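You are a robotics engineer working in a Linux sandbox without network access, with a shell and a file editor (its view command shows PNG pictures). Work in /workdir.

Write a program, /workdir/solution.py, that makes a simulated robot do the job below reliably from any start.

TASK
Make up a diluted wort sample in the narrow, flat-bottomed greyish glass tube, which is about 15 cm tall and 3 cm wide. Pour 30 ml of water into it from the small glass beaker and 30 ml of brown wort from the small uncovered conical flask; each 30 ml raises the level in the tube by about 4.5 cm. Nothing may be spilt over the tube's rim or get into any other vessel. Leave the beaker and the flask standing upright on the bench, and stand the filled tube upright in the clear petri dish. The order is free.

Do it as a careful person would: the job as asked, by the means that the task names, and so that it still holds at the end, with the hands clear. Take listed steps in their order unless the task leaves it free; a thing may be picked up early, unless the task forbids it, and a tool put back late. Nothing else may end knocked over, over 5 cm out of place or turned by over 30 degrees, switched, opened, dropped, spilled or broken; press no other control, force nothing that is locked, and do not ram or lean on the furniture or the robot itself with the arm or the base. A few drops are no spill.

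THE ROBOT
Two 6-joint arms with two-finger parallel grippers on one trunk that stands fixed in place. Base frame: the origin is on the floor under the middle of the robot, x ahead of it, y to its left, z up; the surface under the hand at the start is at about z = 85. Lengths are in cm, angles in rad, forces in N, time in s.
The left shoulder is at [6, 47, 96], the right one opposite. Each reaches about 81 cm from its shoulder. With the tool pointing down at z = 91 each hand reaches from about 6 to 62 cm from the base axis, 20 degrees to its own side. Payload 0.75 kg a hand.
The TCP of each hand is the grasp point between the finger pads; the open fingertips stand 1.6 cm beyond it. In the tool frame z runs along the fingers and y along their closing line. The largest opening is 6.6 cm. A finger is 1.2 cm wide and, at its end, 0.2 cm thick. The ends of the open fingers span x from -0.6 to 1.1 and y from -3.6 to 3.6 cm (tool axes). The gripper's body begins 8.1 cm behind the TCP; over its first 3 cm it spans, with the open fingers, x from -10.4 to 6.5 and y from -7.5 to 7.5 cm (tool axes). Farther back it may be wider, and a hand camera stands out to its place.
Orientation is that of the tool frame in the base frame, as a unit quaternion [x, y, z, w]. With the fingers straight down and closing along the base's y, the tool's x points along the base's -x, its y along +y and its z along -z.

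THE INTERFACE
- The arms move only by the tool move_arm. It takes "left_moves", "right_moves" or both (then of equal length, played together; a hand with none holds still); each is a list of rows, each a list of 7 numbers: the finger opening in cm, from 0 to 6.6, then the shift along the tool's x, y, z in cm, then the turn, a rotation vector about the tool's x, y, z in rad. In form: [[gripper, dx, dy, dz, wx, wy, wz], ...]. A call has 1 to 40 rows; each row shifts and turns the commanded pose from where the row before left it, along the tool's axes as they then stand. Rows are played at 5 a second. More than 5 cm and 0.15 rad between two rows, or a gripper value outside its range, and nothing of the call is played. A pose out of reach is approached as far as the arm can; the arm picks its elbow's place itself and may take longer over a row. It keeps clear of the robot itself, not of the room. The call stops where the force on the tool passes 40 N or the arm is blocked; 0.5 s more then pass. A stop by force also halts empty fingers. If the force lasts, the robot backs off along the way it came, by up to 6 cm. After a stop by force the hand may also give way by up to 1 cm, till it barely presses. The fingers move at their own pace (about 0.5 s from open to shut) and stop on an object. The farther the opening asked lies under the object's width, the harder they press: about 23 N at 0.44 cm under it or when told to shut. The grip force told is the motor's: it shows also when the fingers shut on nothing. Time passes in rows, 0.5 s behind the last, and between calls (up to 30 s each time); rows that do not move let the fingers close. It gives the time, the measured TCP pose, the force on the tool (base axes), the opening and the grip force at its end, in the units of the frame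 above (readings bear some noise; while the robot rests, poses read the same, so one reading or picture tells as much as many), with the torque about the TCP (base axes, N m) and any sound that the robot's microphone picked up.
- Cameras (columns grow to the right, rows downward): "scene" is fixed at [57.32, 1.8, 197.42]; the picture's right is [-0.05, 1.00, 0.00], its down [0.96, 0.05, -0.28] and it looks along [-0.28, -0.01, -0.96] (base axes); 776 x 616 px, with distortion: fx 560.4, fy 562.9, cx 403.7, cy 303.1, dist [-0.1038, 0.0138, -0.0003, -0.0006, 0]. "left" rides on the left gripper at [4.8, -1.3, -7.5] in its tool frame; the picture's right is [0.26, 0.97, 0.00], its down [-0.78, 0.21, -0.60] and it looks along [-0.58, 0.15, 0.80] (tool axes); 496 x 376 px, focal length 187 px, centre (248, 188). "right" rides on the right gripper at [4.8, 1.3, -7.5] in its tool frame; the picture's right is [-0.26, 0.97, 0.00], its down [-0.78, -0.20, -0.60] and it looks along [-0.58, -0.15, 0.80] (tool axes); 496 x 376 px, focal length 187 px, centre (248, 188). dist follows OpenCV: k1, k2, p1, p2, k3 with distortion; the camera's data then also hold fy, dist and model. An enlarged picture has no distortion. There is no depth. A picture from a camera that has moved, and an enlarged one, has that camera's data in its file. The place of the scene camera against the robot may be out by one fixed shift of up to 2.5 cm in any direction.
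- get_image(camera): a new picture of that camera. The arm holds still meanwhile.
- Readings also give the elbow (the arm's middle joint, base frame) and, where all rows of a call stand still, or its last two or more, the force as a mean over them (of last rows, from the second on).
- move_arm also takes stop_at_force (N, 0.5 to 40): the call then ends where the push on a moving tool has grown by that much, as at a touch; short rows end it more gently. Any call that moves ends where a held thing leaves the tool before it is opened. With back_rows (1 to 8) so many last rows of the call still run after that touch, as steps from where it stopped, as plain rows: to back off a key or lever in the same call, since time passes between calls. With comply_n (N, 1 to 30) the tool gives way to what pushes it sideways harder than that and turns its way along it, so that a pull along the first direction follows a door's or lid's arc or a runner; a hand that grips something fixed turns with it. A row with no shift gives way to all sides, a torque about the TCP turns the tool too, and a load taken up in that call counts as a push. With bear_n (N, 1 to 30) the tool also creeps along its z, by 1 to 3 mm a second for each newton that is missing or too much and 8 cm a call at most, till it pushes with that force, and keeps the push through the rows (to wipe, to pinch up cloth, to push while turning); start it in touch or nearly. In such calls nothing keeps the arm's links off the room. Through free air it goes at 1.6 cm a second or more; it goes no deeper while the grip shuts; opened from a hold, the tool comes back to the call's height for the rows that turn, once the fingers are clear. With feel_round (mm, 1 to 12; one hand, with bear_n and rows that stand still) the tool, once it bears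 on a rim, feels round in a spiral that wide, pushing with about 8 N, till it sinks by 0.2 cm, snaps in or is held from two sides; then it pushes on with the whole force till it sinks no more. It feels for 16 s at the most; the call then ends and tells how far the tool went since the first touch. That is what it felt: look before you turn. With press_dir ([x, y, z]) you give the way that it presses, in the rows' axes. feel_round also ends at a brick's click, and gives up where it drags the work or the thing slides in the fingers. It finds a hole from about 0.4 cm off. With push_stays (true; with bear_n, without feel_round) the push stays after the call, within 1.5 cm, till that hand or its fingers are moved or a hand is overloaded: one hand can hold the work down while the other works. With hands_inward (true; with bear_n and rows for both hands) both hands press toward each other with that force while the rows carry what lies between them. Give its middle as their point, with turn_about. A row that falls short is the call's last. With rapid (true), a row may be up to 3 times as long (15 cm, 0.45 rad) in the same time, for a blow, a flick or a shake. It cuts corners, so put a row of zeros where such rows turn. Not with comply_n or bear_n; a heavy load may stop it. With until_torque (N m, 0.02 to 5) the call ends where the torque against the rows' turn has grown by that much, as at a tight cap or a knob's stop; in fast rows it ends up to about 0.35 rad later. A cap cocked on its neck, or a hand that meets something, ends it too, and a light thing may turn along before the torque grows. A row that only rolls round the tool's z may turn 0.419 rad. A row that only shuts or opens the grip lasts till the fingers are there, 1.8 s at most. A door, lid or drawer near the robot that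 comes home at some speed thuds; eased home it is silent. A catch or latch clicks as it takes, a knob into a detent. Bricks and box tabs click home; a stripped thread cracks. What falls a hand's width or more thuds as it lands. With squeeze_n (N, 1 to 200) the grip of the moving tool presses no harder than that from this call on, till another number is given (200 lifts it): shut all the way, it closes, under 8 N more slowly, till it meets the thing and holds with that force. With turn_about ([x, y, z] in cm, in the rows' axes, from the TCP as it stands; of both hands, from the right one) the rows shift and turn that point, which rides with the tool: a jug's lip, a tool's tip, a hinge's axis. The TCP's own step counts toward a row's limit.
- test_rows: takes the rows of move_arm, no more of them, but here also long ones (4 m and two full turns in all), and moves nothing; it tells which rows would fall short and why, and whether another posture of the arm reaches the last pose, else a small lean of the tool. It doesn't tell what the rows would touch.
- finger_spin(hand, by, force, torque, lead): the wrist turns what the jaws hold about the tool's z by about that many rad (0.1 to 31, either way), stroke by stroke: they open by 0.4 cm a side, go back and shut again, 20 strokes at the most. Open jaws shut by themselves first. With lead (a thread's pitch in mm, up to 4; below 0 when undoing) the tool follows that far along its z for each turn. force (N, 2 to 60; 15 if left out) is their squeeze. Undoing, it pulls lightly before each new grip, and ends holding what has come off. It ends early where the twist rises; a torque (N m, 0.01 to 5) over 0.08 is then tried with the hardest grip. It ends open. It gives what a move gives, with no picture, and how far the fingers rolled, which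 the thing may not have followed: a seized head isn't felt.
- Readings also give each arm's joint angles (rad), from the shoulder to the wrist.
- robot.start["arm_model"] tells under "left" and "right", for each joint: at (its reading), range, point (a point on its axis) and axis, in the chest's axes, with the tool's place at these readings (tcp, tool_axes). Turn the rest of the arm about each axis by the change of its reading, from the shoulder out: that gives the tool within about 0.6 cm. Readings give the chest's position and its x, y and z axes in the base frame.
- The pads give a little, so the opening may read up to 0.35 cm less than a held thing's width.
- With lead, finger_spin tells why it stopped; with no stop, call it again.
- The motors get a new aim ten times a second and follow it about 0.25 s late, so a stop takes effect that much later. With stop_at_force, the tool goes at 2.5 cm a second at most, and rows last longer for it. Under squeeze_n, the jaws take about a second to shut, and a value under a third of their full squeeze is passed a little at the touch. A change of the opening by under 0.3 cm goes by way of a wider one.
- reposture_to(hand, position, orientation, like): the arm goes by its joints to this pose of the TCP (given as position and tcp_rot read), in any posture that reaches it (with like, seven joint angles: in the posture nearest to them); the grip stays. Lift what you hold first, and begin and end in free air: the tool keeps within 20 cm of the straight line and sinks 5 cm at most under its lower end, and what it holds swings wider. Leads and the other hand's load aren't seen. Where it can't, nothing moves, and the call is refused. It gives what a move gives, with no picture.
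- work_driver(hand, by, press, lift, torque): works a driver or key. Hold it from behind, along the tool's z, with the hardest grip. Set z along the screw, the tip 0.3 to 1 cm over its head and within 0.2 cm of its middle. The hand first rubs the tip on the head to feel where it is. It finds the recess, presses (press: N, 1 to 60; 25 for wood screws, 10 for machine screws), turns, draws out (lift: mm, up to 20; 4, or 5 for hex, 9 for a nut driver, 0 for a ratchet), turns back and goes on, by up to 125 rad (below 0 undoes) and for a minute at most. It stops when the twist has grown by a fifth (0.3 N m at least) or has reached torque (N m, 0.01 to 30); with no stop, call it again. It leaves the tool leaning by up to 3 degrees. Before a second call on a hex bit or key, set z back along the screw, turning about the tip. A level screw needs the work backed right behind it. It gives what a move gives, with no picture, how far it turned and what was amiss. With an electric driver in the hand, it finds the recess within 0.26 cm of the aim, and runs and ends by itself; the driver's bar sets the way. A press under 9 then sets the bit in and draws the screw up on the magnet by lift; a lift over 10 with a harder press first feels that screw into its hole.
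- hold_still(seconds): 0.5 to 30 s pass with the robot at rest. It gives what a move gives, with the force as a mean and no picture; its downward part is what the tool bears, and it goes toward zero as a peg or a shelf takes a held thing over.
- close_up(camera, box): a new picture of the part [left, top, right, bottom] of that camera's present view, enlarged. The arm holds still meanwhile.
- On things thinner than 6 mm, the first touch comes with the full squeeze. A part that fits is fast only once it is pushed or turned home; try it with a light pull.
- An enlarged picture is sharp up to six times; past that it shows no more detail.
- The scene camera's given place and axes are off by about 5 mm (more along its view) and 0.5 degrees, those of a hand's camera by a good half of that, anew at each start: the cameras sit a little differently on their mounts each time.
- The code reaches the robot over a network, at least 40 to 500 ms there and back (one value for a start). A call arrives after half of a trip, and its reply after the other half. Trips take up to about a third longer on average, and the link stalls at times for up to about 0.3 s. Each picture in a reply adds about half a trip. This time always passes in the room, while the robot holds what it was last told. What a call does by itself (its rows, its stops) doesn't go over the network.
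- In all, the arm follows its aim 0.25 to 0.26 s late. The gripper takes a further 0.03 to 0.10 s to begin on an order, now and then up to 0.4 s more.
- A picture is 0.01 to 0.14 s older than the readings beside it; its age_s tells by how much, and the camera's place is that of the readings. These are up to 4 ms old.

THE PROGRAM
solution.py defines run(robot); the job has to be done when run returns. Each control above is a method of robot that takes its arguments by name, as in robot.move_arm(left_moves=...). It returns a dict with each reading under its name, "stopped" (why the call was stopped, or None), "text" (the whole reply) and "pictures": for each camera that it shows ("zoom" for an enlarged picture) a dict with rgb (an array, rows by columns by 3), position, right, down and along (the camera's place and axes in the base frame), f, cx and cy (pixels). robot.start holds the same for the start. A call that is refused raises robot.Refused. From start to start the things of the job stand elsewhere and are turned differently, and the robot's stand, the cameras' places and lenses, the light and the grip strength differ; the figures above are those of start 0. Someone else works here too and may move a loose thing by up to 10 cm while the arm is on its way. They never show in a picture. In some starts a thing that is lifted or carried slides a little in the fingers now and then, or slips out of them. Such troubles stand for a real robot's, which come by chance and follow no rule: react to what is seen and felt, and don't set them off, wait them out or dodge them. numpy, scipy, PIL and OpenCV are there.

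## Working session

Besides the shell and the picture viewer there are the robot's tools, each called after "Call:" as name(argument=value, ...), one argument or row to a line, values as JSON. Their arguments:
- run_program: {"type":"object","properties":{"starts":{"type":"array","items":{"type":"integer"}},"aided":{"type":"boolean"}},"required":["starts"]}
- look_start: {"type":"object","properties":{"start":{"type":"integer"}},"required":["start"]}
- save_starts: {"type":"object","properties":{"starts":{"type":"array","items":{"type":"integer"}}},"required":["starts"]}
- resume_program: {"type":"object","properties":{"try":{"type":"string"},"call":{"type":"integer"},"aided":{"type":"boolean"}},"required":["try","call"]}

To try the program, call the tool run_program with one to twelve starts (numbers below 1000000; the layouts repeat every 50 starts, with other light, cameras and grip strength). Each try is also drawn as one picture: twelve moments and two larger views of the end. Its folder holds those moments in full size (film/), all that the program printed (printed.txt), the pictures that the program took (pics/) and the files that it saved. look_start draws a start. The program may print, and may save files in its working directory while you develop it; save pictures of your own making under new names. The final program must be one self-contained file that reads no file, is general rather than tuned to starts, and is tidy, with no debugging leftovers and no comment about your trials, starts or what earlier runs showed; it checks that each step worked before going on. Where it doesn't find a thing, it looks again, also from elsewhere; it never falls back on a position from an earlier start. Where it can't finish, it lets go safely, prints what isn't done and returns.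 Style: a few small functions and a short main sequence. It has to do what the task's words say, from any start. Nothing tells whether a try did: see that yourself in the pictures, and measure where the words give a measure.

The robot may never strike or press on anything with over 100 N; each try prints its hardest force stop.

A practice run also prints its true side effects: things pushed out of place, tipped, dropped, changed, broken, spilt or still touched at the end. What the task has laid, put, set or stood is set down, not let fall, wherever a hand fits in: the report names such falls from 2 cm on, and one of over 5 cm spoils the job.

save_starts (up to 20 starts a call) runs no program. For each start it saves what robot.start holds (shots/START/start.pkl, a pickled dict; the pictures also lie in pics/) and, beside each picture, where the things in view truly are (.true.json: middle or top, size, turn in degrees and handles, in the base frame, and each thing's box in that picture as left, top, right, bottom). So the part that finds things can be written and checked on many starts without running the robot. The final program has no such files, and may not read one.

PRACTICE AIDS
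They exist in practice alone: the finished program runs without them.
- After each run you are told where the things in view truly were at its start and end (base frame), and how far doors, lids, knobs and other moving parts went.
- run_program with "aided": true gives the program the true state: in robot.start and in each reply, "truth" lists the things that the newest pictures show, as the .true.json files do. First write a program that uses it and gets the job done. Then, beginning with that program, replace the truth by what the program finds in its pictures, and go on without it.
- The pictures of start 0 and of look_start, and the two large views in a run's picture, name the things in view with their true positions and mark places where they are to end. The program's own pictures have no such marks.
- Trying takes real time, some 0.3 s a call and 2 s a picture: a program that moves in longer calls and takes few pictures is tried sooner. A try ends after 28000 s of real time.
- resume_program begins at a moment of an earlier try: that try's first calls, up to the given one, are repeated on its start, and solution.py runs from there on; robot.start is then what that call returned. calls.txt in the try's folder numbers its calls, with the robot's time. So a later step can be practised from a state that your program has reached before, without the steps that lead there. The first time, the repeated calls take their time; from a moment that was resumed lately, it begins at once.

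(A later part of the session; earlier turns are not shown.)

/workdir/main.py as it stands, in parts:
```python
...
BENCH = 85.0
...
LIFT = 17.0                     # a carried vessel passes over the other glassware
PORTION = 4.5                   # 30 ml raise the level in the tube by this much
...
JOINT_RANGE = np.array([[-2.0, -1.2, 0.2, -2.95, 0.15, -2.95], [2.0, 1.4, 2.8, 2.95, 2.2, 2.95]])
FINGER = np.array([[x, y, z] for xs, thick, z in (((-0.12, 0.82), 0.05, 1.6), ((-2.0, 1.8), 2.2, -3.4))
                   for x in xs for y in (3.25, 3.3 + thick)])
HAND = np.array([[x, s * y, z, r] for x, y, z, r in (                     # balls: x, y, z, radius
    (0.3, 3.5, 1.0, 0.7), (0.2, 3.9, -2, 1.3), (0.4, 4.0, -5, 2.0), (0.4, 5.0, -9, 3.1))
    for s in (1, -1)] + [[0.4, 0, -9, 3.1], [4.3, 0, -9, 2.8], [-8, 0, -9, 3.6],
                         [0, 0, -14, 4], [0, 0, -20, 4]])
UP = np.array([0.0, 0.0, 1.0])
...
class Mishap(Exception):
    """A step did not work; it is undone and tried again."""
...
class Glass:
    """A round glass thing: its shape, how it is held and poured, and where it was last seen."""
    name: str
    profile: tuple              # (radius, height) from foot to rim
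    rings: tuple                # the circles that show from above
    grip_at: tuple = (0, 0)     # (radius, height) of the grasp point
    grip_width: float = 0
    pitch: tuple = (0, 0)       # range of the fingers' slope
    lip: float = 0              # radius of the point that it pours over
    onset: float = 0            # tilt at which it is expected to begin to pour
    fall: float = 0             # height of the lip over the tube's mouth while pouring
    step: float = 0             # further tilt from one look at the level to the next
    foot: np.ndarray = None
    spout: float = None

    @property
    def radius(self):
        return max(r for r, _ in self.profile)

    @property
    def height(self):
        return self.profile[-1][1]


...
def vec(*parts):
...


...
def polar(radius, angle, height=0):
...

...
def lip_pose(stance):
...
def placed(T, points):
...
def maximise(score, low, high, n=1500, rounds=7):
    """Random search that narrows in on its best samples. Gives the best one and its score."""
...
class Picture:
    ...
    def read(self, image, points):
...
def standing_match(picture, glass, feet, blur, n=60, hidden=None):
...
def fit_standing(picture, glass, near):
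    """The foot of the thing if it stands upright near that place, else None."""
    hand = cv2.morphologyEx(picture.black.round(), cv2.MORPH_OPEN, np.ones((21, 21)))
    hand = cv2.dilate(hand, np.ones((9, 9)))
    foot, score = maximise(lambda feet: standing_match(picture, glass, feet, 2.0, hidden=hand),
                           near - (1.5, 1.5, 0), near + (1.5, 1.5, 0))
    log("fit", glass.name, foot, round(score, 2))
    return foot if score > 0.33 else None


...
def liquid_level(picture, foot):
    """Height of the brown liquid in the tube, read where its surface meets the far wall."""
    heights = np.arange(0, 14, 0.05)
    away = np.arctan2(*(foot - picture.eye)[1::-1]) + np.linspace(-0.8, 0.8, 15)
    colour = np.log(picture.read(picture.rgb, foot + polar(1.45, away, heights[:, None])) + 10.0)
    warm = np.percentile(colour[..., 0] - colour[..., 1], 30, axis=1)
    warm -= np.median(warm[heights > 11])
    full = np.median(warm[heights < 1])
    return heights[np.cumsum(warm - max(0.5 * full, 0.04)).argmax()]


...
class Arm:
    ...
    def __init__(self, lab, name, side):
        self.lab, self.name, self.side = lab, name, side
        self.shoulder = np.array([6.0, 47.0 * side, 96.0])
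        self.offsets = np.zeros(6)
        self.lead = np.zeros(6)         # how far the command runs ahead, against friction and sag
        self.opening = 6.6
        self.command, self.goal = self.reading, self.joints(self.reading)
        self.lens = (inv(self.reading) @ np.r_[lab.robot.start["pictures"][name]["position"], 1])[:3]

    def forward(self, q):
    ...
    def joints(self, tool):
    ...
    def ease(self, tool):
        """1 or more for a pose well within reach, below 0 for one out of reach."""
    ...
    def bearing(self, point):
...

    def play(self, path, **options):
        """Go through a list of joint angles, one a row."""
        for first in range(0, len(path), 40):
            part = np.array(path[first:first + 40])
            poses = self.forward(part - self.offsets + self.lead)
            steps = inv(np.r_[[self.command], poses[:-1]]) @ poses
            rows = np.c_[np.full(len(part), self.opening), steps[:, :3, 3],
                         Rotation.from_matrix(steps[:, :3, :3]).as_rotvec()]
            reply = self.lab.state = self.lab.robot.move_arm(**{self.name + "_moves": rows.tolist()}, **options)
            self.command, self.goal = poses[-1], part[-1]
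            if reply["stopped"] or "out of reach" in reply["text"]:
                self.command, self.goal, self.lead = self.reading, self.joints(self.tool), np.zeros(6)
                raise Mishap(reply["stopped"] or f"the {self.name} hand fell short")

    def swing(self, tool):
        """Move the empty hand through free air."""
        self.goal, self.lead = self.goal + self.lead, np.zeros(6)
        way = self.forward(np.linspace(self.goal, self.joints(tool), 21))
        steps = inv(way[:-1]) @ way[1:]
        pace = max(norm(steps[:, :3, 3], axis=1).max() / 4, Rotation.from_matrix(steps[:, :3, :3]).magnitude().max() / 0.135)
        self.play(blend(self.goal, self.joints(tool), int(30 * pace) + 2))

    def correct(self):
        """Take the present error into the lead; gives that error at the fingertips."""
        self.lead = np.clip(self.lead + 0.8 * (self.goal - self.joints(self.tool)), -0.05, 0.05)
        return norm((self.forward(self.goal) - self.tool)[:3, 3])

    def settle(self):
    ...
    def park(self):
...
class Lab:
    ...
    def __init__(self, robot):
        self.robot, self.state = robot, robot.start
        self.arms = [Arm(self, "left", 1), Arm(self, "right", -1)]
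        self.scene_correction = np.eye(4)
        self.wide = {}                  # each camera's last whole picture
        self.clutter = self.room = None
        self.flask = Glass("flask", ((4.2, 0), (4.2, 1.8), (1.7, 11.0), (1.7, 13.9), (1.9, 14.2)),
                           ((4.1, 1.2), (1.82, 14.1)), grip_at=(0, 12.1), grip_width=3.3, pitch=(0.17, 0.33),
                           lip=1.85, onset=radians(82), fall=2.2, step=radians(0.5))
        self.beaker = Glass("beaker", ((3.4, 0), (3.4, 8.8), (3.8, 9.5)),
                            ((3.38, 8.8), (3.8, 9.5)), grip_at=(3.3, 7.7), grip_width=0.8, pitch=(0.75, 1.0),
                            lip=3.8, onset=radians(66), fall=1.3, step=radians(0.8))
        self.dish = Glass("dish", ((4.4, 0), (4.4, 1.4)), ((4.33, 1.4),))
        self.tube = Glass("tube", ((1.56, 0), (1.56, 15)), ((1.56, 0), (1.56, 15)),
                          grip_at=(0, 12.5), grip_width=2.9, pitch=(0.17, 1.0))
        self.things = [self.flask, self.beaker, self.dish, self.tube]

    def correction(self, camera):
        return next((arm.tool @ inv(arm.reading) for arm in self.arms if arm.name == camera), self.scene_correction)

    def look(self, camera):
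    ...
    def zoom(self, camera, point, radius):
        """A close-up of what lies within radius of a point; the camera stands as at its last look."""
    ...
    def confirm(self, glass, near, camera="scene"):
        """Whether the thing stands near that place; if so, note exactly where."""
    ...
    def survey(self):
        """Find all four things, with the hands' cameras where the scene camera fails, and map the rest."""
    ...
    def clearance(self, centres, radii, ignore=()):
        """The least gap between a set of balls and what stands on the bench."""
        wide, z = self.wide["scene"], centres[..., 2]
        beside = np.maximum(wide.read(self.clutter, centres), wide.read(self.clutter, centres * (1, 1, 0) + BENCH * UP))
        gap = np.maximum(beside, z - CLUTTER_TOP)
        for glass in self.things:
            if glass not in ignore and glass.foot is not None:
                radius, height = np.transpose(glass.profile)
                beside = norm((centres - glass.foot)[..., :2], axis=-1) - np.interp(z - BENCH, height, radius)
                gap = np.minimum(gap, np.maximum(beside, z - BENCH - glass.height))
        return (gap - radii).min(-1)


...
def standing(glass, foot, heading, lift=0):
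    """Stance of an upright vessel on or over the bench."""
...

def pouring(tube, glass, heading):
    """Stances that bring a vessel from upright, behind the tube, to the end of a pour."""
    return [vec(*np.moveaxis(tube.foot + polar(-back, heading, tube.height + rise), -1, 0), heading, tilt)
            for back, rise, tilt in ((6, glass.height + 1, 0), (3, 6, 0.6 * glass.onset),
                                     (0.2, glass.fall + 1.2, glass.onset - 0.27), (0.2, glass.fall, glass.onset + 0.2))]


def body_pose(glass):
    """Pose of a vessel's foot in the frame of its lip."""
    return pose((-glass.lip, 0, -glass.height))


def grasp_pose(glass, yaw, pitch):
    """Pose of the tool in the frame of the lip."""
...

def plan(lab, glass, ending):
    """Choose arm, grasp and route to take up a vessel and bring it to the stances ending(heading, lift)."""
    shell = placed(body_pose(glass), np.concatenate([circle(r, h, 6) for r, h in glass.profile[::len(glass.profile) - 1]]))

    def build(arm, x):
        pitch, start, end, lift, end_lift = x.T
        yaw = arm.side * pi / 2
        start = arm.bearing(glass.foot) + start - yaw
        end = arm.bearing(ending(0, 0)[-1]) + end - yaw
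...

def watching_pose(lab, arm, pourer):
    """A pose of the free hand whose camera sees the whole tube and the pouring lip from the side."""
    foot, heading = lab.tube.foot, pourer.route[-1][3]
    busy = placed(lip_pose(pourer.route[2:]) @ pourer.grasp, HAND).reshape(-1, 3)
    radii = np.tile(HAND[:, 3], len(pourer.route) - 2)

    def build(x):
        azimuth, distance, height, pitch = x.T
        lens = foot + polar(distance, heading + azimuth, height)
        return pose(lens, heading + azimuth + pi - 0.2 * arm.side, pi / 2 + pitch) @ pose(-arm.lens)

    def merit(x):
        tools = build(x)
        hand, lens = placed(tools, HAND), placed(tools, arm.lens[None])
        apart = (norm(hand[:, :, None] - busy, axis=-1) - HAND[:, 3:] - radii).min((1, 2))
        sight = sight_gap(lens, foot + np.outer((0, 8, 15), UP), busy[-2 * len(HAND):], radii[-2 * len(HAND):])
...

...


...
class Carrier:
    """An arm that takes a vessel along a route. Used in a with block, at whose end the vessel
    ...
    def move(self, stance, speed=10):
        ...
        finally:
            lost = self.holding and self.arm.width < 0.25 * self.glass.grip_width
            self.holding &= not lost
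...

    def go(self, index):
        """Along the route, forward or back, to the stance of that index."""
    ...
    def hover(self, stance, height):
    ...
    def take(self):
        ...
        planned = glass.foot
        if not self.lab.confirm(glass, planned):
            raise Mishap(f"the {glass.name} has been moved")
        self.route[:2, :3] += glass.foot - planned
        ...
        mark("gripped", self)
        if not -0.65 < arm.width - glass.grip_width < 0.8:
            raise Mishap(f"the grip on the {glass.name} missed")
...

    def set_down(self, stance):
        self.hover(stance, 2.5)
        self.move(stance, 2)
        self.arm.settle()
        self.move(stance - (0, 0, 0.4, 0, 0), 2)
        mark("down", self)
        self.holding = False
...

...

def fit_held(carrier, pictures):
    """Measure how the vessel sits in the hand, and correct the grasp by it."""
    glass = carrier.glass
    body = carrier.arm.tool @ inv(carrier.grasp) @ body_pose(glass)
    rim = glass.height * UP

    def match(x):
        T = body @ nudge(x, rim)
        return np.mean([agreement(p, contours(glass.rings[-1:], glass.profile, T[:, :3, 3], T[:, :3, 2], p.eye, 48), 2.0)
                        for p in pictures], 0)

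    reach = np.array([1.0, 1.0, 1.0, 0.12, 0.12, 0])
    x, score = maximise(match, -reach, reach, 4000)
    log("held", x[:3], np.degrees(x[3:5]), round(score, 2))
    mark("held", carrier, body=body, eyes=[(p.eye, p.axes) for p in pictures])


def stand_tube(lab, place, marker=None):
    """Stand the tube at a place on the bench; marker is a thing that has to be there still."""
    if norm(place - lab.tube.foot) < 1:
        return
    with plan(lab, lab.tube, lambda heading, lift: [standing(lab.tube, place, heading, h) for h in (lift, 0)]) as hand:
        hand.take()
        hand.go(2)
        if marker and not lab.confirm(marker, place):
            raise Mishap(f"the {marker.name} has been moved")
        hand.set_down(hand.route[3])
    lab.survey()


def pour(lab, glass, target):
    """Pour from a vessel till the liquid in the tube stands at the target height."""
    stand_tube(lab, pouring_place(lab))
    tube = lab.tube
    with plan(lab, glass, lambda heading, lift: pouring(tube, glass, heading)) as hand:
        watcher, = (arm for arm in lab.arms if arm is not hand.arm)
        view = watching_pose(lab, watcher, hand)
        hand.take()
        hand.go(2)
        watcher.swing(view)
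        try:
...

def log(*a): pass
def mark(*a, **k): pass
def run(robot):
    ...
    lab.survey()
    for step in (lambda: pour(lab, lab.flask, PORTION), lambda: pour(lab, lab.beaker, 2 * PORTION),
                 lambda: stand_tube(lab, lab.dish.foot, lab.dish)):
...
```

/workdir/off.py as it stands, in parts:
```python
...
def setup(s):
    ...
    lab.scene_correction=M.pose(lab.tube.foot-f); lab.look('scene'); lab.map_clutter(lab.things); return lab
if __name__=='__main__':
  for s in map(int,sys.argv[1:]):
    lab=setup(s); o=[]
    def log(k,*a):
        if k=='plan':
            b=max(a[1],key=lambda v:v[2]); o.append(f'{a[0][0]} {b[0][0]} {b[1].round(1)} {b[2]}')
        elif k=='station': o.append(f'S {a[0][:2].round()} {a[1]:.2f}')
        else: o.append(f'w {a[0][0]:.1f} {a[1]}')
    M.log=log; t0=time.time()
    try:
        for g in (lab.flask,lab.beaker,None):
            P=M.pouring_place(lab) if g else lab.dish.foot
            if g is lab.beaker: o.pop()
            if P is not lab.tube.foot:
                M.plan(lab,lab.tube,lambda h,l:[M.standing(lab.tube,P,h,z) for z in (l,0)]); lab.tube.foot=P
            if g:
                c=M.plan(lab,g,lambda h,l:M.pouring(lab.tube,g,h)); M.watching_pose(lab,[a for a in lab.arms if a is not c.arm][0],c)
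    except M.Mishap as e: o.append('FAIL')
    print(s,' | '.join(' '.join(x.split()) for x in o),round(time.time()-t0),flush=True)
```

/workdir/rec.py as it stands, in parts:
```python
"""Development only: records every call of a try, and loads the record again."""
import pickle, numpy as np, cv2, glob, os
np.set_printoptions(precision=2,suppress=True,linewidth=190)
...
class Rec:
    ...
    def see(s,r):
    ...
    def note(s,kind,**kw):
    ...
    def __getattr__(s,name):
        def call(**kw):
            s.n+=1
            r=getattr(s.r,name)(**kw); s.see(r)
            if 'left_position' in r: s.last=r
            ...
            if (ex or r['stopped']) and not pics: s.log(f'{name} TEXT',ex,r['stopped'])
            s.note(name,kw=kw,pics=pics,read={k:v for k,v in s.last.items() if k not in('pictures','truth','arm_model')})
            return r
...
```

View /workdir/m.png

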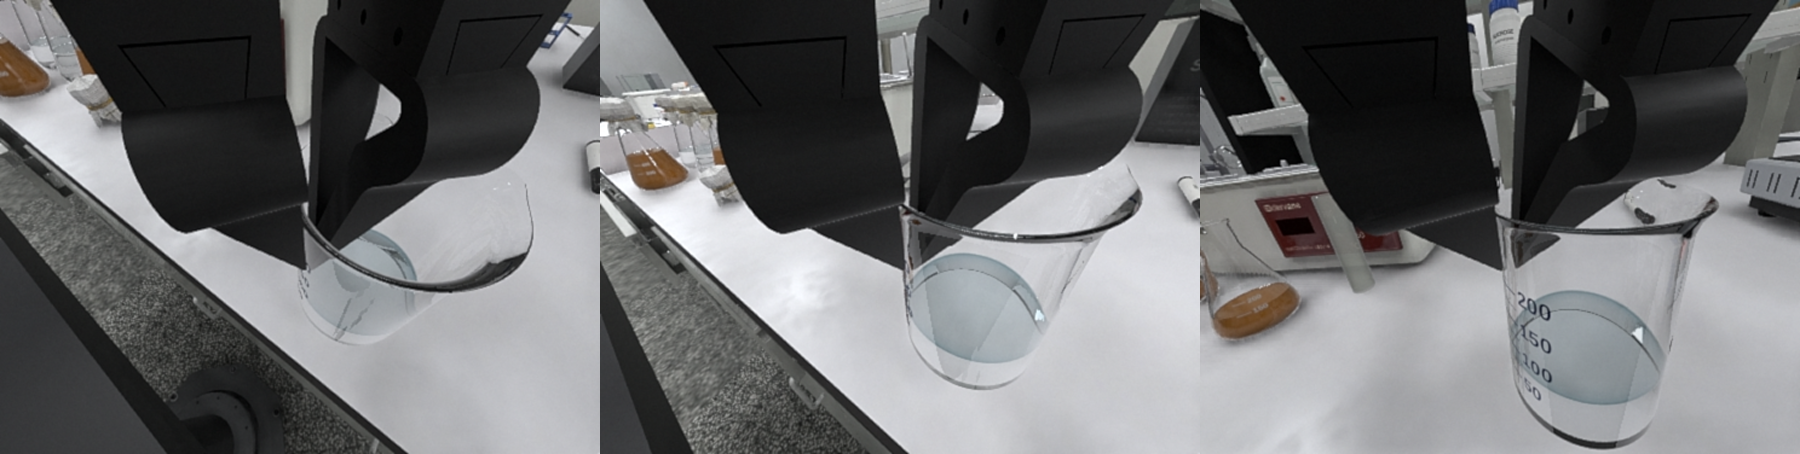

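```bash
cd /workdir && cp main.py main_v1.py && python3 - <<'EOF'
s=open('main.py').read()
def rep(a,b,n=1):
    global s
    assert s.count(a)>=1,a
    s=s.replace(a,b)
def between(a,b,new):
    global s
    i=s.index(a); j=s.index(b,i) if b else len(s); s=s[:i]+new+s[j:]
rep("FINGER = np.array","""FRICTION = radians([0.12, 0.95, 0.42, 0.3, 0.22, 0.25])     # each joint trails its command by this much
SAG = radians([0, 0.9, 0, 0, 0, 0])
FINGER = np.array""")
rep("""        self.lead = np.zeros(6)         # how far the command runs ahead, against friction and sag
""","""        self.lead = -SAG                # how far the command is set off to make up for load
        self.sense = np.zeros(6)        # which way each joint last moved
""")
rep("""        self.command, self.goal = self.reading, self.joints(self.reading)
""","""        self.command = self.reading
        self.goal = self.aim = self.joints(self.reading)
""")
rep("""    def play(self, path""","""    def motor_angles(self, q):
        \"\"\"What to command for the joints to reach q.\"\"\"
        self.sense = np.clip(self.sense + (q + self.lead - self.aim) / 0.004, -1, 1)
        self.aim = q + self.lead
        return self.aim - self.offsets + FRICTION * self.sense

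    def play(self, path""")
rep("poses = self.forward(part - self.offsets + self.lead)","poses = self.forward(np.array([self.motor_angles(q) for q in part]))")
rep("self.reading, self.joints(self.tool), np.zeros(6)","self.reading, self.joints(self.tool), -SAG")
rep("self.goal, self.lead = self.goal + self.lead, np.zeros(6)","self.goal, self.lead = self.goal + self.lead + SAG, -SAG")
rep("max() / 4, Rotation.from_matrix(steps[:, :3, :3]).magnitude().max() / 0.135)","max() / 3.2, Rotation.from_matrix(steps[:, :3, :3]).magnitude().max() / 0.12)")
rep("self.lead + 0.8 * (self.goal - self.joints(self.tool)), -0.05, 0.05)","self.lead + 0.6 * (self.goal - self.joints(self.tool)), -0.04, 0.04)")
rep("""                           lip=1.85, onset=radians(82), fall=2.2, step=radians(0.5))""","""                           reach=70, lip=1.85, onset=radians(82), fall=2.1, throw=0.6, step=radians(0.6))""")
rep("""grip_at=(3.3, 7.7), grip_width=0.8, pitch=(0.75, 1.0),
                            lip=3.8, onset=radians(66), fall=1.3, step=radians(0.8))""","""grip_at=(3.3, 8.0), grip_width=(0.13, 0.9), pitch=(1.0, pi - 1.0),
                            reach=54, lip=4.25, onset=radians(66), fall=1.3, throw=0.2, step=radians(1))""")
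rep("grip_width=3.3","grip_width=(2.9, 3.9)"); rep("grip_width=2.9","grip_width=(2.5, 3.4)")
rep("    grip_width: float = 0\n","    grip_width: tuple = (0, 0)  # range of the opening when it is held\n")
rep("    lip: float = 0 ","    reach: float = 0            # how far from its shoulder an arm handles it with ease\n    lip: float = 0 ")
rep("    step: float = 0 ","    throw: float = 0            # how far the stream moves on during that fall\n    step: float = 0 ")
rep("if glass not in ignore and glass.foot is not None:","if glass not in (*ignore, self.dish) and glass.foot is not None:")
between("def pouring(tube","def body_pose",'''def pouring(tube, glass, heading, lift):
    """Stances that bring a vessel from behind the tube to the end of a pour."""
    return [vec(*np.moveaxis(tube.foot + polar(-back, heading, tube.height + rise), -1, 0), heading, tilt)
            for back, rise, tilt in ((4, lift + 1, 0.65 * glass.onset), (glass.throw, glass.fall + 1.5, glass.onset - 0.2),
                                     (glass.throw, glass.fall, glass.onset + 0.25))]


''')
between("def plan(lab","def watching_pose",'''def plan(lab, glass, place=None):
    """Choose arm, grasp and route to stand a vessel at a place or, with no place, to pour from it."""
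    radii, heights = np.transpose(glass.profile)
    h = np.linspace(radii[0] / 2, glass.height - radii[-1] / 2, 5)
    ball_radii = np.r_[HAND[:, 3], 1.1 * np.interp(h, heights, radii)]

    def build(yaw, x):
        pitch, start, turn, lift, end_lift = x.T
        route = [standing(glass, glass.foot, start, height) for height in (0, lift)]
        if place is None:
            route += pouring(lab.tube, glass, start + turn, end_lift)
        else:
            route += [standing(glass, place, start + turn, height) for height in (end_lift, 0)]
        return grasp_pose(glass, yaw, pitch), np.array(route)

    def merit(arm, yaw, x):
        grasp, route = build(yaw, x)
        margins = []
        for leg, (a, b) in enumerate(zip(route, route[1:])):
            lips = lip_pose(np.linspace(a, b, 12 if leg == 1 else 3))
            tools = lips @ grasp
            balls = np.concatenate([placed(tools, HAND), placed(lips @ body_pose(glass), np.outer(h, UP))], -2)
            gap = lab.clearance(balls, ball_radii, [glass, lab.tube] if leg > 1 else [glass])
            jump = abs(np.diff(arm.joints(tools), axis=0)).max((0, 2))
            margins += [arm.ease(tools).min(0), gap.min(0) / 2.5 + 0.2, 3 - 2 * jump]
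        if place is None:
            margins += [1.3 - 1.7 * np.cos(route[-1, :, 3] - lab.other(arm).bearing(lab.tube.foot))]
        wishes = 0.01 * (x[:, 3] + x[:, 4] - 2 * LIFT) - 0.04 * abs(x[:, 2]) - 1.5 * (x[:, 0] - np.mean(glass.pitch)) ** 2
        return np.minimum(margins, 1).min(0) + 0.1 * np.minimum(margins, 2).mean(0) + wishes

    spout, leeway = (0, pi) if glass.spout is None else (glass.spout, 0 if place is None else 2.4)
    low, high = (glass.pitch[0], spout - leeway, -3.6, 4, 4), (glass.pitch[1], spout + leeway, 3.6, LIFT, LIFT)
    options = [(arm, yaw, *maximise(lambda x: merit(arm, yaw, x), low, high))
               for arm in lab.arms for yaw in (pi / 2, -pi / 2)]
    arm, yaw, x, score = max(options, key=lambda option: option[3])
    log("plan", glass.name, arm.name, int(np.sign(yaw)), x, round(score, 2))
    if score < -0.3:
        raise Mishap(f"there is no free way to handle the {glass.name}")
    return Carrier(lab, arm, glass, *build(yaw, x))


def handy_place(lab, glass, reaches):
    """A free place within each (arm, reach); the thing's present one if that is about as good."""
    def merit(feet):
        margins = [(lab.wide["scene"].read(lab.room, feet) - glass.radius - 1) / 3,
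                   (lab.clearance(feet[:, None], glass.radius, [glass]) - 2) / 6,
                   (norm(feet - lab.dish.foot, axis=1) - glass.radius - 5.5) / 3]
        margins += [1 + (reach - arm.distance(feet)) / 8 for arm, reach in reaches]
        return np.minimum(np.min(margins, 0), 1) + 0.1 * np.minimum(margins, 2).mean(0)

    foot, score = maximise(merit, (28, -30, BENCH), (55, 30, BENCH))
    log("station", glass.name, foot, round(score, 2), merit(glass.foot[None]))
    return glass.foot if merit(glass.foot[None])[0] > score - 0.25 else foot


''')
rep("""    @property
    def reading(self):""","""    def distance(self, points):
        return norm((points - self.shoulder)[..., :2], axis=-1)

    @property
    def reading(self):""")
rep("""    def correction(self, camera):""","""    def other(self, arm):
        return self.arms[arm is self.arms[0]]

    def correction(self, camera):""")
rep("if not -0.65 < arm.width - glass.grip_width < 0.8:","if not glass.grip_width[0] < arm.width < glass.grip_width[1]:")
rep("self.arm.width < 0.25 * self.glass.grip_width","self.arm.width < 0.12")
between("def fit_held","def log(",'''def fit_held(carrier, pictures):
    mark("held", carrier)


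def stand(lab, glass, place, marker=None):
    """Stand a vessel at a place on the bench; marker is a thing that has to be there still."""
    if norm(place - glass.foot) < 1:
        return
    with plan(lab, glass, place) as hand:
        hand.take()
        hand.go(2)
        hand.set_down(hand.route[3])
    lab.survey()


def arrange(lab, vessels):
    """Bring the vessels and the tube within easy reach of the arms that are to pour."""
    reaches = [(arm, 76) for arm in lab.arms]
    for glass in vessels:
        reaches.append((min(lab.arms, key=lambda arm: arm.distance(glass.foot)), glass.reach))
        if reaches[-1][0].distance(glass.foot) > glass.reach:
            stand(lab, glass, handy_place(lab, glass, [(reaches[-1][0], glass.reach - 5)]))
    stand(lab, lab.tube, handy_place(lab, lab.tube, reaches))


def pour(lab, glass, target):
    """Pour from a vessel till the liquid in the tube stands at the target height."""
    tube = lab.tube
    with plan(lab, glass) as hand:
        watcher = lab.other(hand.arm)
        view = watching_pose(lab, watcher, hand)
        hand.take()
        hand.go(2)
        watcher.swing(view)
        try:
            lab.look(watcher.name)
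            picture = lab.zoom(watcher.name, tube.foot + 12 * UP, 11)
            seen, score = maximise(lambda feet: standing_match(picture, tube, feet, 2.0), tube.foot - 1.5, tube.foot + 1.5, 4000)
            log("tube from hand", seen - tube.foot, round(score, 2))

            def side_view(radius=8):
                picture = lab.zoom(watcher.name, tube.foot + (radius + 1.5) * UP, radius)
                picture.eye += tube.foot - seen
                return picture

            def gauge():
                level = liquid_level(side_view(), tube.foot)
                mark("level %.2f" % level, hand, seen=seen)
                return level

            hand.go(3)
            hand.arm.settle()
            fit_held(hand, [side_view(12), lab.look(hand.arm.name), lab.zoom("scene", tube.foot + 17 * UP, 10)])
            stance, level = np.r_[hand.route[4, :4], glass.onset - 0.05], gauge()
            for stop in (target - 2.6, target - 0.8):
                for i in range(40):
                    hand.arm.correct()
                    hand.move(stance, 3)
                    before, level = level, gauge()
                    if level > stop and i > 2 or stance[4] > glass.onset + 0.25:
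                        break
                    if level - before < 0.2:
                        stance = stance + (0, 0, 0, 0, glass.step)
                hand.move(stance + (0, 0, 0.3, 0, -0.12))
                for wait in (0, 1, 2, 4, 8):
                    if wait:
                        lab.state = lab.robot.hold_still(seconds=wait)
                    gauge()
                stance = stance - (0, 0, 0, 0, 2 * glass.step)
            hand.move(hand.route[3])
        finally:
            watcher.park()
    lab.survey()


''')
rep("return heights[np.cumsum(warm - max(0.5 * full, 0.04)).argmax()]","return heights[np.cumsum(warm - 0.03).argmax()]")
between("    for step in (lambda: pour",None,'''    for step in (lambda: arrange(lab, [lab.flask, lab.beaker]), lambda: pour(lab, lab.flask, PORTION), lambda: pour(lab, lab.beaker, 2 * PORTION),
                 lambda: stand(lab, lab.tube, lab.dish.foot, lab.dish)):
        for attempt in range(2):
            try:
                step()
                break
            except Mishap as why:
                print(why)
                log(why)
                lab.survey()
''')
rep("""        if not self.lab.confirm(glass, planned):
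""","""        self.lab.look(arm.name)
        mark("hover", self)
        if not self.lab.confirm(glass, planned) and not self.lab.confirm(glass, planned, arm.name):
""")
rep("""        self.hover(stance, 2.5)
        self.move(stance, 2)
        self.arm.settle()
        self.move(stance - (0, 0, 0.4, 0, 0), 2)
""","""        self.hover(stance, 3)
        fit_held(self, [self.lab.look(self.arm.name), self.lab.zoom("scene", stance[:3] - 4 * UP, 10)])
        self.move(stance - (0, 0, 0.6, 0, 0), 2)
""")
rep("return foot if score > 0.33 else None","return foot if score > 0.26 else None")
open('main.py','w').write(s)
s=open('rec.py').read()
rep("r=getattr(s.r,name)(**kw); s.see(r)","t0=time.time(); r=getattr(s.r,name)(**kw); wall=time.time()-t0; s.see(r)")
rep("s.note(name,kw=kw,","s.note(name,wall=wall,kw=kw,"); rep("import pickle,","import time, pickle,")
open('rec.py','w').write(s)
s=open('off.py').read()
between("if __name__",None,'''if __name__=='__main__':
  for s in map(int,sys.argv[1:]):
    lab=setup(s); o=[]
    def log(k,*a):
        if k=='plan': o.append(f'{a[0][0]} {a[1][0]}{a[2]:+d} {np.delete(a[3],1).round(1)} {a[4]}')
        elif k=='station': o.append(f'S{a[0][0]} {a[1][:2].round().astype(int)} {a[2]}')
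        else: o.append(f'w {a[0][0]:.1f} {a[1]}')
    M.log=log; t0=time.time()
    def stand(lab,g,P):
        if P is not g.foot: M.plan(lab,g,P); g.foot=P
    def stand(lab,g,P):
        if P is not g.foot:
            c=M.plan(lab,g,P); g.foot=P
            if g.spout is not None: g.spout+=c.route[-1,3]-c.route[0,3]
    M.stand=stand
    try:
        M.arrange(lab,[lab.flask,lab.beaker])
        for g in (lab.flask,lab.beaker):
            c=M.plan(lab,g); M.watching_pose(lab,lab.other(c.arm),c)
        stand(lab,lab.tube,lab.dish.foot)
    except M.Mishap as e: o.append('FAIL')
    print(s,'|'.join(' '.join(x.replace('. ',' ').replace('.]',']').replace('[ ','[').split()) for x in o),flush=True)
''')
open('off.py','w').write(s)
EOF
(python3 off.py $(seq 0 19) > o1.txt & python3 off.py $(seq 20 39) > o2.txt; wait); cat o1.txt o2.txt
```

```text
0 St [45 10] 1.15|t l+1 [0.7 -0.3 17 17 ] 1.16|f l+1 [0.2 -0.2 16.4 16.7] 1.17|w -0.5 0.61|b l+1 [1 -1 14.1 15 ] 0.27|w 0.5 0.6|t r+1 [0.6 0 9.2 16.9] 1.09
1 St [48 -11] 0.97|t r+1 [0.5 0.1 12.9 16.8] 1.1|f l+1 [0.2 -0.4 15.8 16.9] 0.71|w 0.5 0.7|b r+1 [1.6 1.3 4 4 ] -0.07|w -1.6 0.35|t r-1 [0.5 -0.3 16.9 6.4] 1.04
2 Sb [36 8] 1.08|b l-1 [1.6 -0 10.6 17 ] 1.11|St [37 22] 1.18|f l+1 [0.3 -1.5 17 17 ] 0.12|w -0.4 0.44|b l-1 [1.6 2.7 4 7.9] 0.54|w 1.4 0.66|t l-1 [0.6 -0.4 17 16.1] 1.14
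3 St [34 0] 1.06|t l-1 [0.6 -0 17 17 ] 1.2|f l+1 [0.3 0 17 17 ] 1.2|w -0.5 0.6|b r-1 [1.4 -0.4 9.4 6.7] 0.9|w -1.1 0.77|t l-1 [0.6 0 17 17 ] 1.18
4 Sb [40 -25] 1.2|b r-1 [1.7 0 6.8 16.7] 1.05|St [37 -7] 1.19|t r+1 [0.5 -0 17 17 ] 1.19|f l+1 [0.3 0 17 17 ] 1.2|w 0.7 0.84|b r-1 [1.5 -0.7 17 8.7] 1.06|w -1.1 0.73|t r-1 [0.6 0 17 17 ] 1.19
5 Sb [45 -19] 1.18|b r+1 [1.5 -0 6.4 17 ] 1.05|St [41 -6] 1.16|t l+1 [0.5 -0.3 14.1 17 ] -0.29|f l+1 [0.3 -0.8 17 16.9] 0.46|w 1.0 0.99|b r-1 [1.4 -2.4 4 4 ] 0.7|w -1.1 0.73|t l-1 [0.2 0.2 14.5 4.7] 0.3
6 St [47 -11] 1.07|t r-1 [0.6 0.1 15.3 17 ] 1.15|f r-1 [0.2 -0.3 17 16.8] 1.14|w 0.4 0.59|b r-1 [1.1 1.3 9.1 11.3] 0.51|w -0.3 0.46|t r-1 [0.5 -0.7 17 15.4] 1.12
7 St [34 -18] 1.07|t l-1 [0.4 -1.3 17 11.5] 1.01|f l+1 [0.3 -0.8 17 15.5] 1.12|w 1.0 1.0|b r-1 [1.5 -0 9.1 17 ] 1.09|w -1.1 0.74|t r+1 [0.4 0.1 14.5 5 ] 0.96
8 St [38 -1] 0.85|t l-1 [0.6 -0 17 17 ] 1.19|f l+1 [0.3 -0 17 17 ] 1.19|w -0.5 0.55|b r-1 [1.4 0.5 11.2 4 ] 0.34|w -1.1 0.76|t r-1 [0.5 0.6 16.3 16 ] 1.12
9 St [34 -20] 0.87|t r-1 [0.5 -0.3 8.6 16.9] 1.06|f l+1 [0.2 -0.6 16 14.2] 1.09|w 1.0 0.99|b r-1 [1.2 1.6 14.9 17 ] 0.51|w -0.2 0.36|t r-1 [0.6 0 17 17 ] 1.2
10 Sb [41 12] 1.07|b l-1 [1.2 -0.1 4.3 17 ] 0.86|St [38 24] 0.95|t l+1 [0.6 -0 17 17 ] 1.18|f l+1 [0.3 0.5 17 16.9] 1.13|w -1.1 0.43|b l-1 [1.7 2.6 6.1 8.3] 0.61|w 1.4 0.62|t l-1 [0.3 -0.4 16.8 6.9] -0.0
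11 Sb [44 -28] 1.19|b r-1 [1.5 -0 10 17 ] 1.1|St [42 -7] 1.18|t l-1 [0.5 -0.3 14.7 17 ] 1.14|f l+1 [0.2 -0.4 17 17 ] 1.17|w 0.7 0.79|b r-1 [1.4 1 17 5.5] 0.99|w -1.0 0.75|t r+1 [0.5 -0.6 17 5.6] 1.03
12 St [35 -17] 1.16|t l+1 [0.5 -1.1 16.7 12.2] 1.04|f l+1 [0.3 -1.4 17 16 ] 1.08|w 1.0 0.99|b r-1 [1.5 0 5.3 16.9] 1.05|w -1.1 0.74|t r-1 [0.6 0 17 11.7] 1.13
13 St [47 -11] 1.07|t r-1 [0.5 0 16.7 17 ] 1.17|f l+1 [0.2 -0.5 15.6 15 ] 0.89|w 0.6 0.73|b r+1 [1.5 0.6 8.4 4.3] 0.44|w -1.8 0.52|t r-1 [0.5 -0.3 17 16.3] 1.16
14 Sb [36 6] 0.87|b l+1 [1 -0.1 4 15.5] 0.08|St [37 19] 1.18|f l+1 [0.3 0 17 17 ] 1.18|w -0.4 0.35|b l+1 [1.5 -0.8 9 15.9] 1.05|w 0.9 0.62|t r-1 [0.3 -0.8 15 8.7] 0.92
15 Sb [40 -22] 1.19|b r-1 [1.5 0 4.1 17 ] 1.04|St [37 -3] 1.19|t l-1 [0.6 -0.1 17 17 ] 1.2|f l+1 [0.2 -0.2 17 17 ] 1.18|w 0.5 0.68|b r-1 [1.4 2.8 16 4.3] 0.87|w -1.0 0.76|t r+1 [0.5 0 16.5 7.6] 1.07
16 St [33 10] 1.2|t l-1 [0.6 -0.4 17 17 ] 1.18|f l+1 [0.2 -1.2 16.8 17 ] 1.11|w 0.5 0.66|b l+1 [1.5 -1.6 17 14.7] 1.08|w 1.1 0.75|t l+1 [0.6 0.1 17 17 ] 1.19
17 St [34 20] 1.17|t l+1 [0.6 -0 17 17 ] 1.19|f l+1 [0.2 -0.7 13.8 16.7] 0.56|w -0.6 0.37|b l+1 [1.6 -0.2 6.5 16.9] 1.06|w 1.2 0.72|t l-1 [0.4 -0.6 17 9.1] 1.02
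18 St [34 -17] 1.15|t l-1 [0.4 -0.6 13 14 ] 0.91|f l+1 [0.2 -1.3 15.2 17 ] 1.09|w 1.0 0.99|b r-1 [1.5 2.1 9.4 13.3] 0.96|w -1.1 0.75|t r-1 [0.6 0 17 17 ] 1.2
19 Sb [41 -27] 1.2|b r-1 [1.5 0 6.8 17 ] 1.06|St [37 -7] 1.19|t r-1 [0.5 0.1 13.7 16.8] 1.11|f l+1 [0.3 -0.1 17 17 ] 1.19|w 0.8 0.84|b r-1 [1.6 -0.3 17 9.2] 1.08|w -1.1 0.73|t r+1 [0.6 0 17 7.3] 1.08
20 Sb [40 -25] 1.2|b r+1 [1.6 -0 11.3 16.9] 1.12|St [37 -6] 1.19|t l-1 [0.6 -0.2 17 16.4] 1.19|f l+1 [0.3 -0.3 17 17 ] 1.18|w 0.7 0.81|b r-1 [1.4 3.3 15 7.3] 0.91|w -1.1 0.75|t r-1 [0.5 0.1 17 13 ] 1.14
21 St [36 -16] 1.16|t r+1 [0.6 -0.4 16.7 16.6] 1.17|f l+1 [0.2 -0.6 13 16.8] 1.11|w 1.0 1.0|b r-1 [1.6 1 4.1 4.3] 0.67|w -0.8 0.58|t r+1 [0.6 0 17 17 ] 1.2
22 Sb [41 -22] 1.2|b r-1 [1.4 0 4.8 16.9] 0.99|St [38 -4] 1.19|t l-1 [0.6 -0 17 17 ] 1.2|f l+1 [0.2 -0.1 17 17 ] 1.19|w 0.6 0.71|b r-1 [1.4 3.3 15 5.1] 0.86|w -1.1 0.76|t r+1 [0.6 -0.1 17 13.5] 1.16
23 St [45 18] 1.17|t l-1 [0.6 0 17 17 ] 1.18|f l+1 [0.2 -0.1 13.8 16.8] 1.15|w -0.4 0.6|b l+1 [1.7 0.1 11.1 12 ] 0.96|w 1.5 0.41|t l+1 [0.2 0.3 13 10.5] 0.35
24 St [37 -3] 1.17|t l-1 [0.7 -1 16.7 16.1] 0.49|f l+1 [0.3 0 17 17 ] 1.2|w 0.7 0.79|b r-1 [1.4 0.3 16.9 5.4] 1.02|w -1.1 0.75|t r+1 [0.6 0 17 17 ] 1.19
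25 St [35 -2] 1.16|t l+1 [0.6 -0.3 17 17 ] 1.18|f l+1 [0.3 -0 17 17 ] 1.2|w 0.6 0.73|b r+1 [1 0.5 17 11.7] 0.2|w 1.1 0.84|t l+1 [0.6 0.1 16.7 15.4] 1.17
26 St [44 -9] 1.16|t l-1 [0.6 0 16.9 9.2] 1.09|f l+1 [0.3 -1.3 15.6 15 ] 0.7|w 0.6 0.72|b r+1 [1.3 -1 16.6 13.6] -0.68|FAIL
27 Sb [44 -30] 1.2|b r+1 [1.2 0 4.1 17 ] 0.87|St [42 -7] 1.18|t l+1 [0.6 -0.7 17 14.3] 1.13|f l+1 [0.3 -0.2 16.9 17 ] 1.18|w 0.8 0.85|b r+1 [1.5 -0.7 16.9 7.4] 0.41|w -1.3 0.76|t r+1 [0.6 -0 16.8 13.8] 1.16
28 St [45 -9] 1.16|t l+1 [0.7 -1.1 17 7.8] 1.0|f l+1 [0.3 -1 15.2 16 ] 0.85|w 0.9 0.92|b r-1 [1.9 -1.3 16.3 6.5] 0.28|w -1.1 0.34|t r+1 [0.4 -0.3 17 4.9] 0.97
29 St [34 -17] 1.1|t r+1 [0.6 0 16.8 17 ] 1.19|f l+1 [0.3 -0.4 17 17 ] 1.15|w 1.0 1.0|b r-1 [1.3 2.9 8 17 ] 0.65|w -1.1 0.78|t r+1 [0.5 -0 16.4 9.9] 1.1
30 St [36 12] 1.18|f l-1 [0.2 0.3 15.4 15.1] 0.54|w -1.7 0.54|b l-1 [1.5 -1.6 4.7 15.5] -0.38|FAIL
31 Sb [39 11] 1.16|b l+1 [1.5 0 11 17 ] 1.11|St [34 0] 1.07|t l-1 [0.6 0 17 17 ] 1.17|f l+1 [0.2 -0 17 17 ] 1.18|w 0.5 0.7|b l+1 [1.4 -0 16.9 5.1] 1.0|w 1.1 0.76|t r-1 [0.5 0.1 13.9 4.4] 1.01
32 St [34 -1] 1.12|t l-1 [0.6 0 17 17 ] 1.2|f l+1 [0.2 -0.7 17 16.5] 1.15|w -0.5 0.64|b r-1 [1.7 -1 4 4 ] 0.54|w -1.2 0.68|t l+1 [0.3 0 16.6 5.9] 0.86
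33 St [33 -18] 1.05|t r-1 [0.4 -0 10 16 ] 1.05|f l+1 [0.2 -0.7 17 16.8] 1.13|w 1.0 0.99|b r-1 [1.8 1.1 4.9 5.1] 0.33|w -1.0 0.45|t r+1 [0.5 -0.2 16.5 16.5] 1.15
34 St [42 17] 1.17|t l+1 [0.6 0 17 17 ] 1.19|f l+1 [0.3 -1.6 13.7 17 ] 0.05|w -0.3 0.53|b l+1 [1.3 -0.2 17 15.4] 0.33|w 0.4 0.27|t l-1 [0.2 0.1 10.5 9.4] 0.06
35 St [35 -1] 1.16|t l+1 [0.6 0 16.8 16.9] 1.19|f l+1 [0.3 -0 17 17 ] 1.19|w 0.5 0.66|b r-1 [1.4 2.5 11.2 4 ] 0.82|w -1.1 0.77|t r+1 [0.6 -0 17 17 ] 1.2
36 Sb [44 -30] 1.18|b r-1 [1.3 -0 4 17 ] 0.97|St [37 -7] 1.19|t l+1 [0.5 -0.5 17 16.9] 1.17|f l+1 [0.3 0 17 16.9] 1.19|w 0.8 0.86|b r-1 [1.5 0.1 17 9.4] 1.09|w -1.1 0.74|t l-1 [0.2 0.5 13.5 5.4] 0.35
37 Sb [44 18] 1.15|b l-1 [1.9 0.7 4.4 16.6] 0.86|St [40 5] 1.16|t l-1 [0.6 0 17 12.8] 1.13|f l+1 [0.2 -1.7 16.3 16.9] 0.55|w 0.7 0.81|b l-1 [1.4 0.8 17 6.9] 0.16|w 1.3 0.71|t r+1 [0.5 -0.1 15.9 17 ] 1.17
38 St [37 -13] 1.17|t r-1 [0.6 0.7 14.7 17 ] 1.11|f l+1 [0.2 -0.6 16.5 16.3] 0.57|w 1.0 1.0|b r-1 [1.6 -1.4 4 9.7] 0.2|w -1.2 0.71|t r+1 [0.6 -1.3 17 9.1] 1.05
39 St [35 -17] 1.16|t r-1 [0.4 -0.3 10.8 17 ] 1.06|f l+1 [0.2 -0.5 17 13.6] 1.12|w 1.0 1.0|b r-1 [1.9 -0.7 4 15 ] 0.81|w -1.1 0.46|t r+1 [0.6 -0 15.7 17 ] 1.19
```

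```bash
cd /workdir && cat > solution.py <<'EOF'
import sys; sys.path.insert(0,'/workdir')
import harness
def run(robot): harness.run(robot,None,True)
EOF
cp solution.py dev_solution.py
```

```text
(no output)
```

Call:
run_program(
  starts=[24,4,7],
  aided=true,
)

```text
start 24: the program ran to its end; ended at 568 s after 345 calls; force stops 0; side effects: spilled 12 ml or g; something was spilt; picture: runs/015_start24/film.png
truly, at the start (base frame, cm): small beaker middle [39.7, -16.3, 89.8], turned -38.0 degrees; comparison tube middle [51.5, 11.4, 92.5], turned 109.0 degrees; culture bench top [55.0, -35.0, 85.0], turned 180.0 degrees; small wort flask middle [42.2, 14.4, 92.1], turned 91.0 degrees; petri dish middle [55.1, -14.6, 85.7], turned -7.0 degrees; paper cover middle [47.2, 48.0, 101.0], turned -177.0 degrees; paper cover middle [35.5, 64.6, 101.3], turned -177.0 degrees; paper cover middle [47.1, 59.5, 100.9], turned -156.0 degrees; paper cover middle [39.3, 37.3, 89.3], turned 180.0 degrees; large wort flask middle [47.2, 48.0, 93.8], turned -177.0 degrees; large wort flask middle [35.5, 64.6, 93.8], turned -177.0 degrees; large water flask middle [47.1, 59.5, 93.8], turned -156.0 degrees; paper cover middle [47.4, 72.5, 100.9], turned -157.0 degrees; bath lid middle [64.8, 52.1, 104.4], turned -160.0 degrees; bath ring middle [64.8, 52.1, 103.2], turned 180.0 degrees; bath lid middle [64.8, 34.5, 104.4], turned -126.0 degrees
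truly, at the end (base frame, cm): small beaker middle [40.1, -16.6, 89.8], turned -32.0 degrees; comparison tube middle [55.0, -14.3, 92.9], turned 58.0 degrees; culture bench top [55.0, -35.0, 85.0], turned 180.0 degrees; small wort flask middle [42.2, 14.1, 92.1], turned 93.0 degrees; petri dish middle [55.1, -14.6, 85.7], turned -7.0 degrees; paper cover middle [39.3, 37.3, 89.3], turned 180.0 degrees; paper cover middle [47.2, 48.0, 101.0], turned -177.0 degrees
truly, parts that move: bath temperature dial turns from 0 (shut) to 300 (open) degrees: 0 at the start, 0 to 0 on the way, 0 at the end; bath power button slides from 0 (shut) to 2 (open) mm: -0 at the start, -0 to -0 on the way, -0 at the end; third bench drawer slides from 0 (shut) to 360 (open) mm: 0 at the start, 0 to 0 on the way, 0 at the end; second bench drawer slides from 0 (shut) to 360 (open) mm: 30 at the start, 30 to 30 on the way, 30 at the end
the tube has been moved

start 4: the program ran to its end; ended at 231 s after 90 calls; force stops 0; side effects: colour tube tipped; picture: runs/015_start4/film.png
truly, at the start (base frame, cm): small beaker middle [46.3, -6.4, 89.8], turned 60.0 degrees; comparison tube middle [39.2, 6.6, 92.5], turned 19.0 degrees; culture bench top [55.0, -35.0, 85.0], turned -180.0 degrees; small wort flask middle [41.5, 18.7, 92.1], turned 167.0 degrees; petri dish middle [58.9, -11.4, 85.7], turned 19.0 degrees; paper cover middle [47.2, 48.0, 101.0], turned -177.0 degrees; paper cover middle [35.5, 64.6, 101.3], turned -177.0 degrees; paper cover middle [47.1, 59.5, 100.9], turned -155.0 degrees; paper cover middle [39.3, 37.3, 89.3], turned 180.0 degrees; large wort flask middle [47.2, 48.0, 93.8], turned -177.0 degrees; large wort flask middle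 [35.5, 64.6, 93.8], turned -177.0 degrees; large water flask middle [47.1, 59.5, 93.8], turned -155.0 degrees; paper cover middle [47.4, 72.5, 100.9], turned -157.0 degrees; bath lid middle [64.8, 52.1, 104.4], turned -160.0 degrees; bath ring middle [64.8, 52.1, 103.2], turned -180.0 degrees; bath lid middle [64.8, 34.5, 104.4], turned -126.0 degrees
truly, at the end (base frame, cm): small beaker middle [46.3, -6.4, 89.8], turned 60.0 degrees; comparison tube middle [47.6, 10.4, 86.5], turned -70.0 degrees; culture bench top [55.0, -35.0, 85.0], turned -180.0 degrees; small wort flask middle [41.5, 18.7, 92.1], turned 167.0 degrees; petri dish middle [58.9, -11.4, 85.7], turned 19.0 degrees; paper cover middle [39.3, 37.3, 89.3], turned 180.0 degrees; paper cover middle [47.2, 48.0, 101.0], turned -177.0 degrees
truly, parts that move: bath temperature dial turns from 0 (shut) to 300 (open) degrees: 0 at the start, 0 to 0 on the way, 0 at the end; second bench drawer slides from 0 (shut) to 360 (open) mm: 30 at the start, 30 to 30 on the way, 30 at the end; bath power button slides from 0 (shut) to 2 (open) mm: -0 at the start, -0 to -0 on the way, -0 at the end; hot plate dial turns from 0 (shut) to 270 (open) degrees: 0 at the start, 0 to 0 on the way, 0 at the end
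Traceback (most recent call last):
  File "/workdir/harness.py", line 34, in run
    try: (job or main.run)(r)
         ~~~~~~~~~~~~~~~~~^^^
  File "/workdir/main.py", line 867, in run
    lab.survey()
    ~~~~~~~~~~^^
  File "/workdir/main.py", line 506, in survey
    raise Mishap("not seen standing on the bench: " + ", ".join(glass.name for glass in missing))
main.Mishap: not seen standing on the bench: tube

start 7: the program ran to its end; ended at 309 s after 119 calls; force stops 0; side effects: colour tube tipped; colour tube was dropped, not set down; picture: runs/015_start7/film.png
truly, at the start (base frame, cm): small beaker middle [38.4, -5.9, 89.8], turned -15.0 degrees; comparison tube middle [50.5, 18.3, 92.5], turned -122.0 degrees; culture bench top [55.0, -30.0, 85.0], turned -180.0 degrees; small wort flask middle [37.2, 28.7, 92.1], turned 98.0 degrees; petri dish middle [69.8, -9.6, 85.7], turned 46.0 degrees; paper cover middle [47.2, 53.0, 101.0], turned -177.0 degrees; paper cover middle [35.5, 69.6, 101.3], turned -177.0 degrees; paper cover middle [39.3, 42.3, 89.3], turned 180.0 degrees; paper cover middle [47.1, 64.5, 100.9], turned -155.0 degrees; thin glass rod middle [56.9, -55.8, 109.2], turned 180.0 degrees; large wort flask middle [47.2, 53.0, 93.8], turned -177.0 degrees; indicator flask middle [56.4, -56.0, 104.5], turned 180.0 degrees; hot plate dial middle [44.4, -63.5, 93.1], turned to 0.0 degrees (shut 0.0, open 270.0); large wort flask middle [35.5, 69.6, 93.8], turned -177.0 degrees; large water flask middle [47.1, 64.5, 93.8], turned -155.0 degrees; bath lid middle [64.8, 39.5, 104.4], turned -126.0 degrees
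truly, at the end (base frame, cm): small beaker middle [38.4, -5.9, 89.8], turned -15.0 degrees; comparison tube middle [41.6, 22.8, 86.5], turned -87.0 degrees; culture bench top [55.0, -30.0, 85.0], turned -180.0 degrees; small wort flask middle [37.2, 28.7, 92.1], turned 98.0 degrees; petri dish middle [69.8, -9.6, 85.7], turned 46.0 degrees; paper cover middle [39.3, 42.3, 89.3], turned 180.0 degrees
truly, parts that move: hot plate dial turns from 0 (shut) to 270 (open) degrees: 0 at the start, 0 to 0 on the way, 0 at the end; bath power button slides from 0 (shut) to 2 (open) mm: -0 at the start, -0 to -0 on the way, -0 at the end; bath temperature dial turns from 0 (shut) to 300 (open) degrees: 0 at the start, 0 to 0 on the way, 0 at the end
stopped in row 10 (left hand): the held thing left the tool; the commanded pose is now the measured one
Traceback (most recent call last):
  File "/workdir/main.py", line 872, in run
    step()
    ~~~~^^
  File "/workdir/main.py", line 868, in <lambda>
    for step in (lambda: arrange(lab, [lab.flask, lab.beaker]), lambda: pour(lab, lab.flask, PORTION), lambda: pour(lab, lab.beaker, 2 * PORTION),
                         ~~~~~~~^^^^^^^^^^^^^^^^^^^^^^^^^^^^^^
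  File "/workdir/main.py", line 805, in arrange
    stand(lab, lab.tube, handy_place(lab, lab.tube, reaches))
    ~~~~~^^^^^^^^^^^^^^^^^^^^^^^^^^^^^^^^^^^^^^^^^^^^^^^^^^^^
  File "/workdir/main.py", line 792, in stand
    hand.take()
    ~~~~~~~~~^^
  File "/workdir/main.py", line 758, in take
    self.move(self.route[1], 7)
    ~~~~~~~~~^^^^^^^^^^^^^^^^^^
  File "/workdir/main.py", line 716, in move
    self.arm.play(self.arm.joints(lip_pose(way) @ self.grasp))
    ~~~~~~~~~~~~~^^^^^^^^^^^^^^^^^^^^^^^^^^^^^^^^^^^^^^^^^^^^^
  File "/workdir/main.py", line 403, in play
    raise Mishap(reply["stopped"] or f"the {self.name} hand fell short")
main.Mishap: stopped in row 10 (left hand): the held thing left the tool; the commanded pose is now the measured one

During handling of the above exception, another exception occurred:

Traceback (most recent call last):
  File "/workdir/harness.py", line 34, in run
    try: (job or main.run)(r)
         ~~~~~~~~~~~~~~~~~^^^
  File "/workdir/main.py", line 877, in run
    lab.survey()
    ~~~~~~~~~~^^
  File "/workdir/main.py", line 506, in survey
    raise Mishap("not seen standing on the bench: " + ", ".join(glass.name for glass in missing))
main.Mishap: not seen standing on the bench: tube
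```

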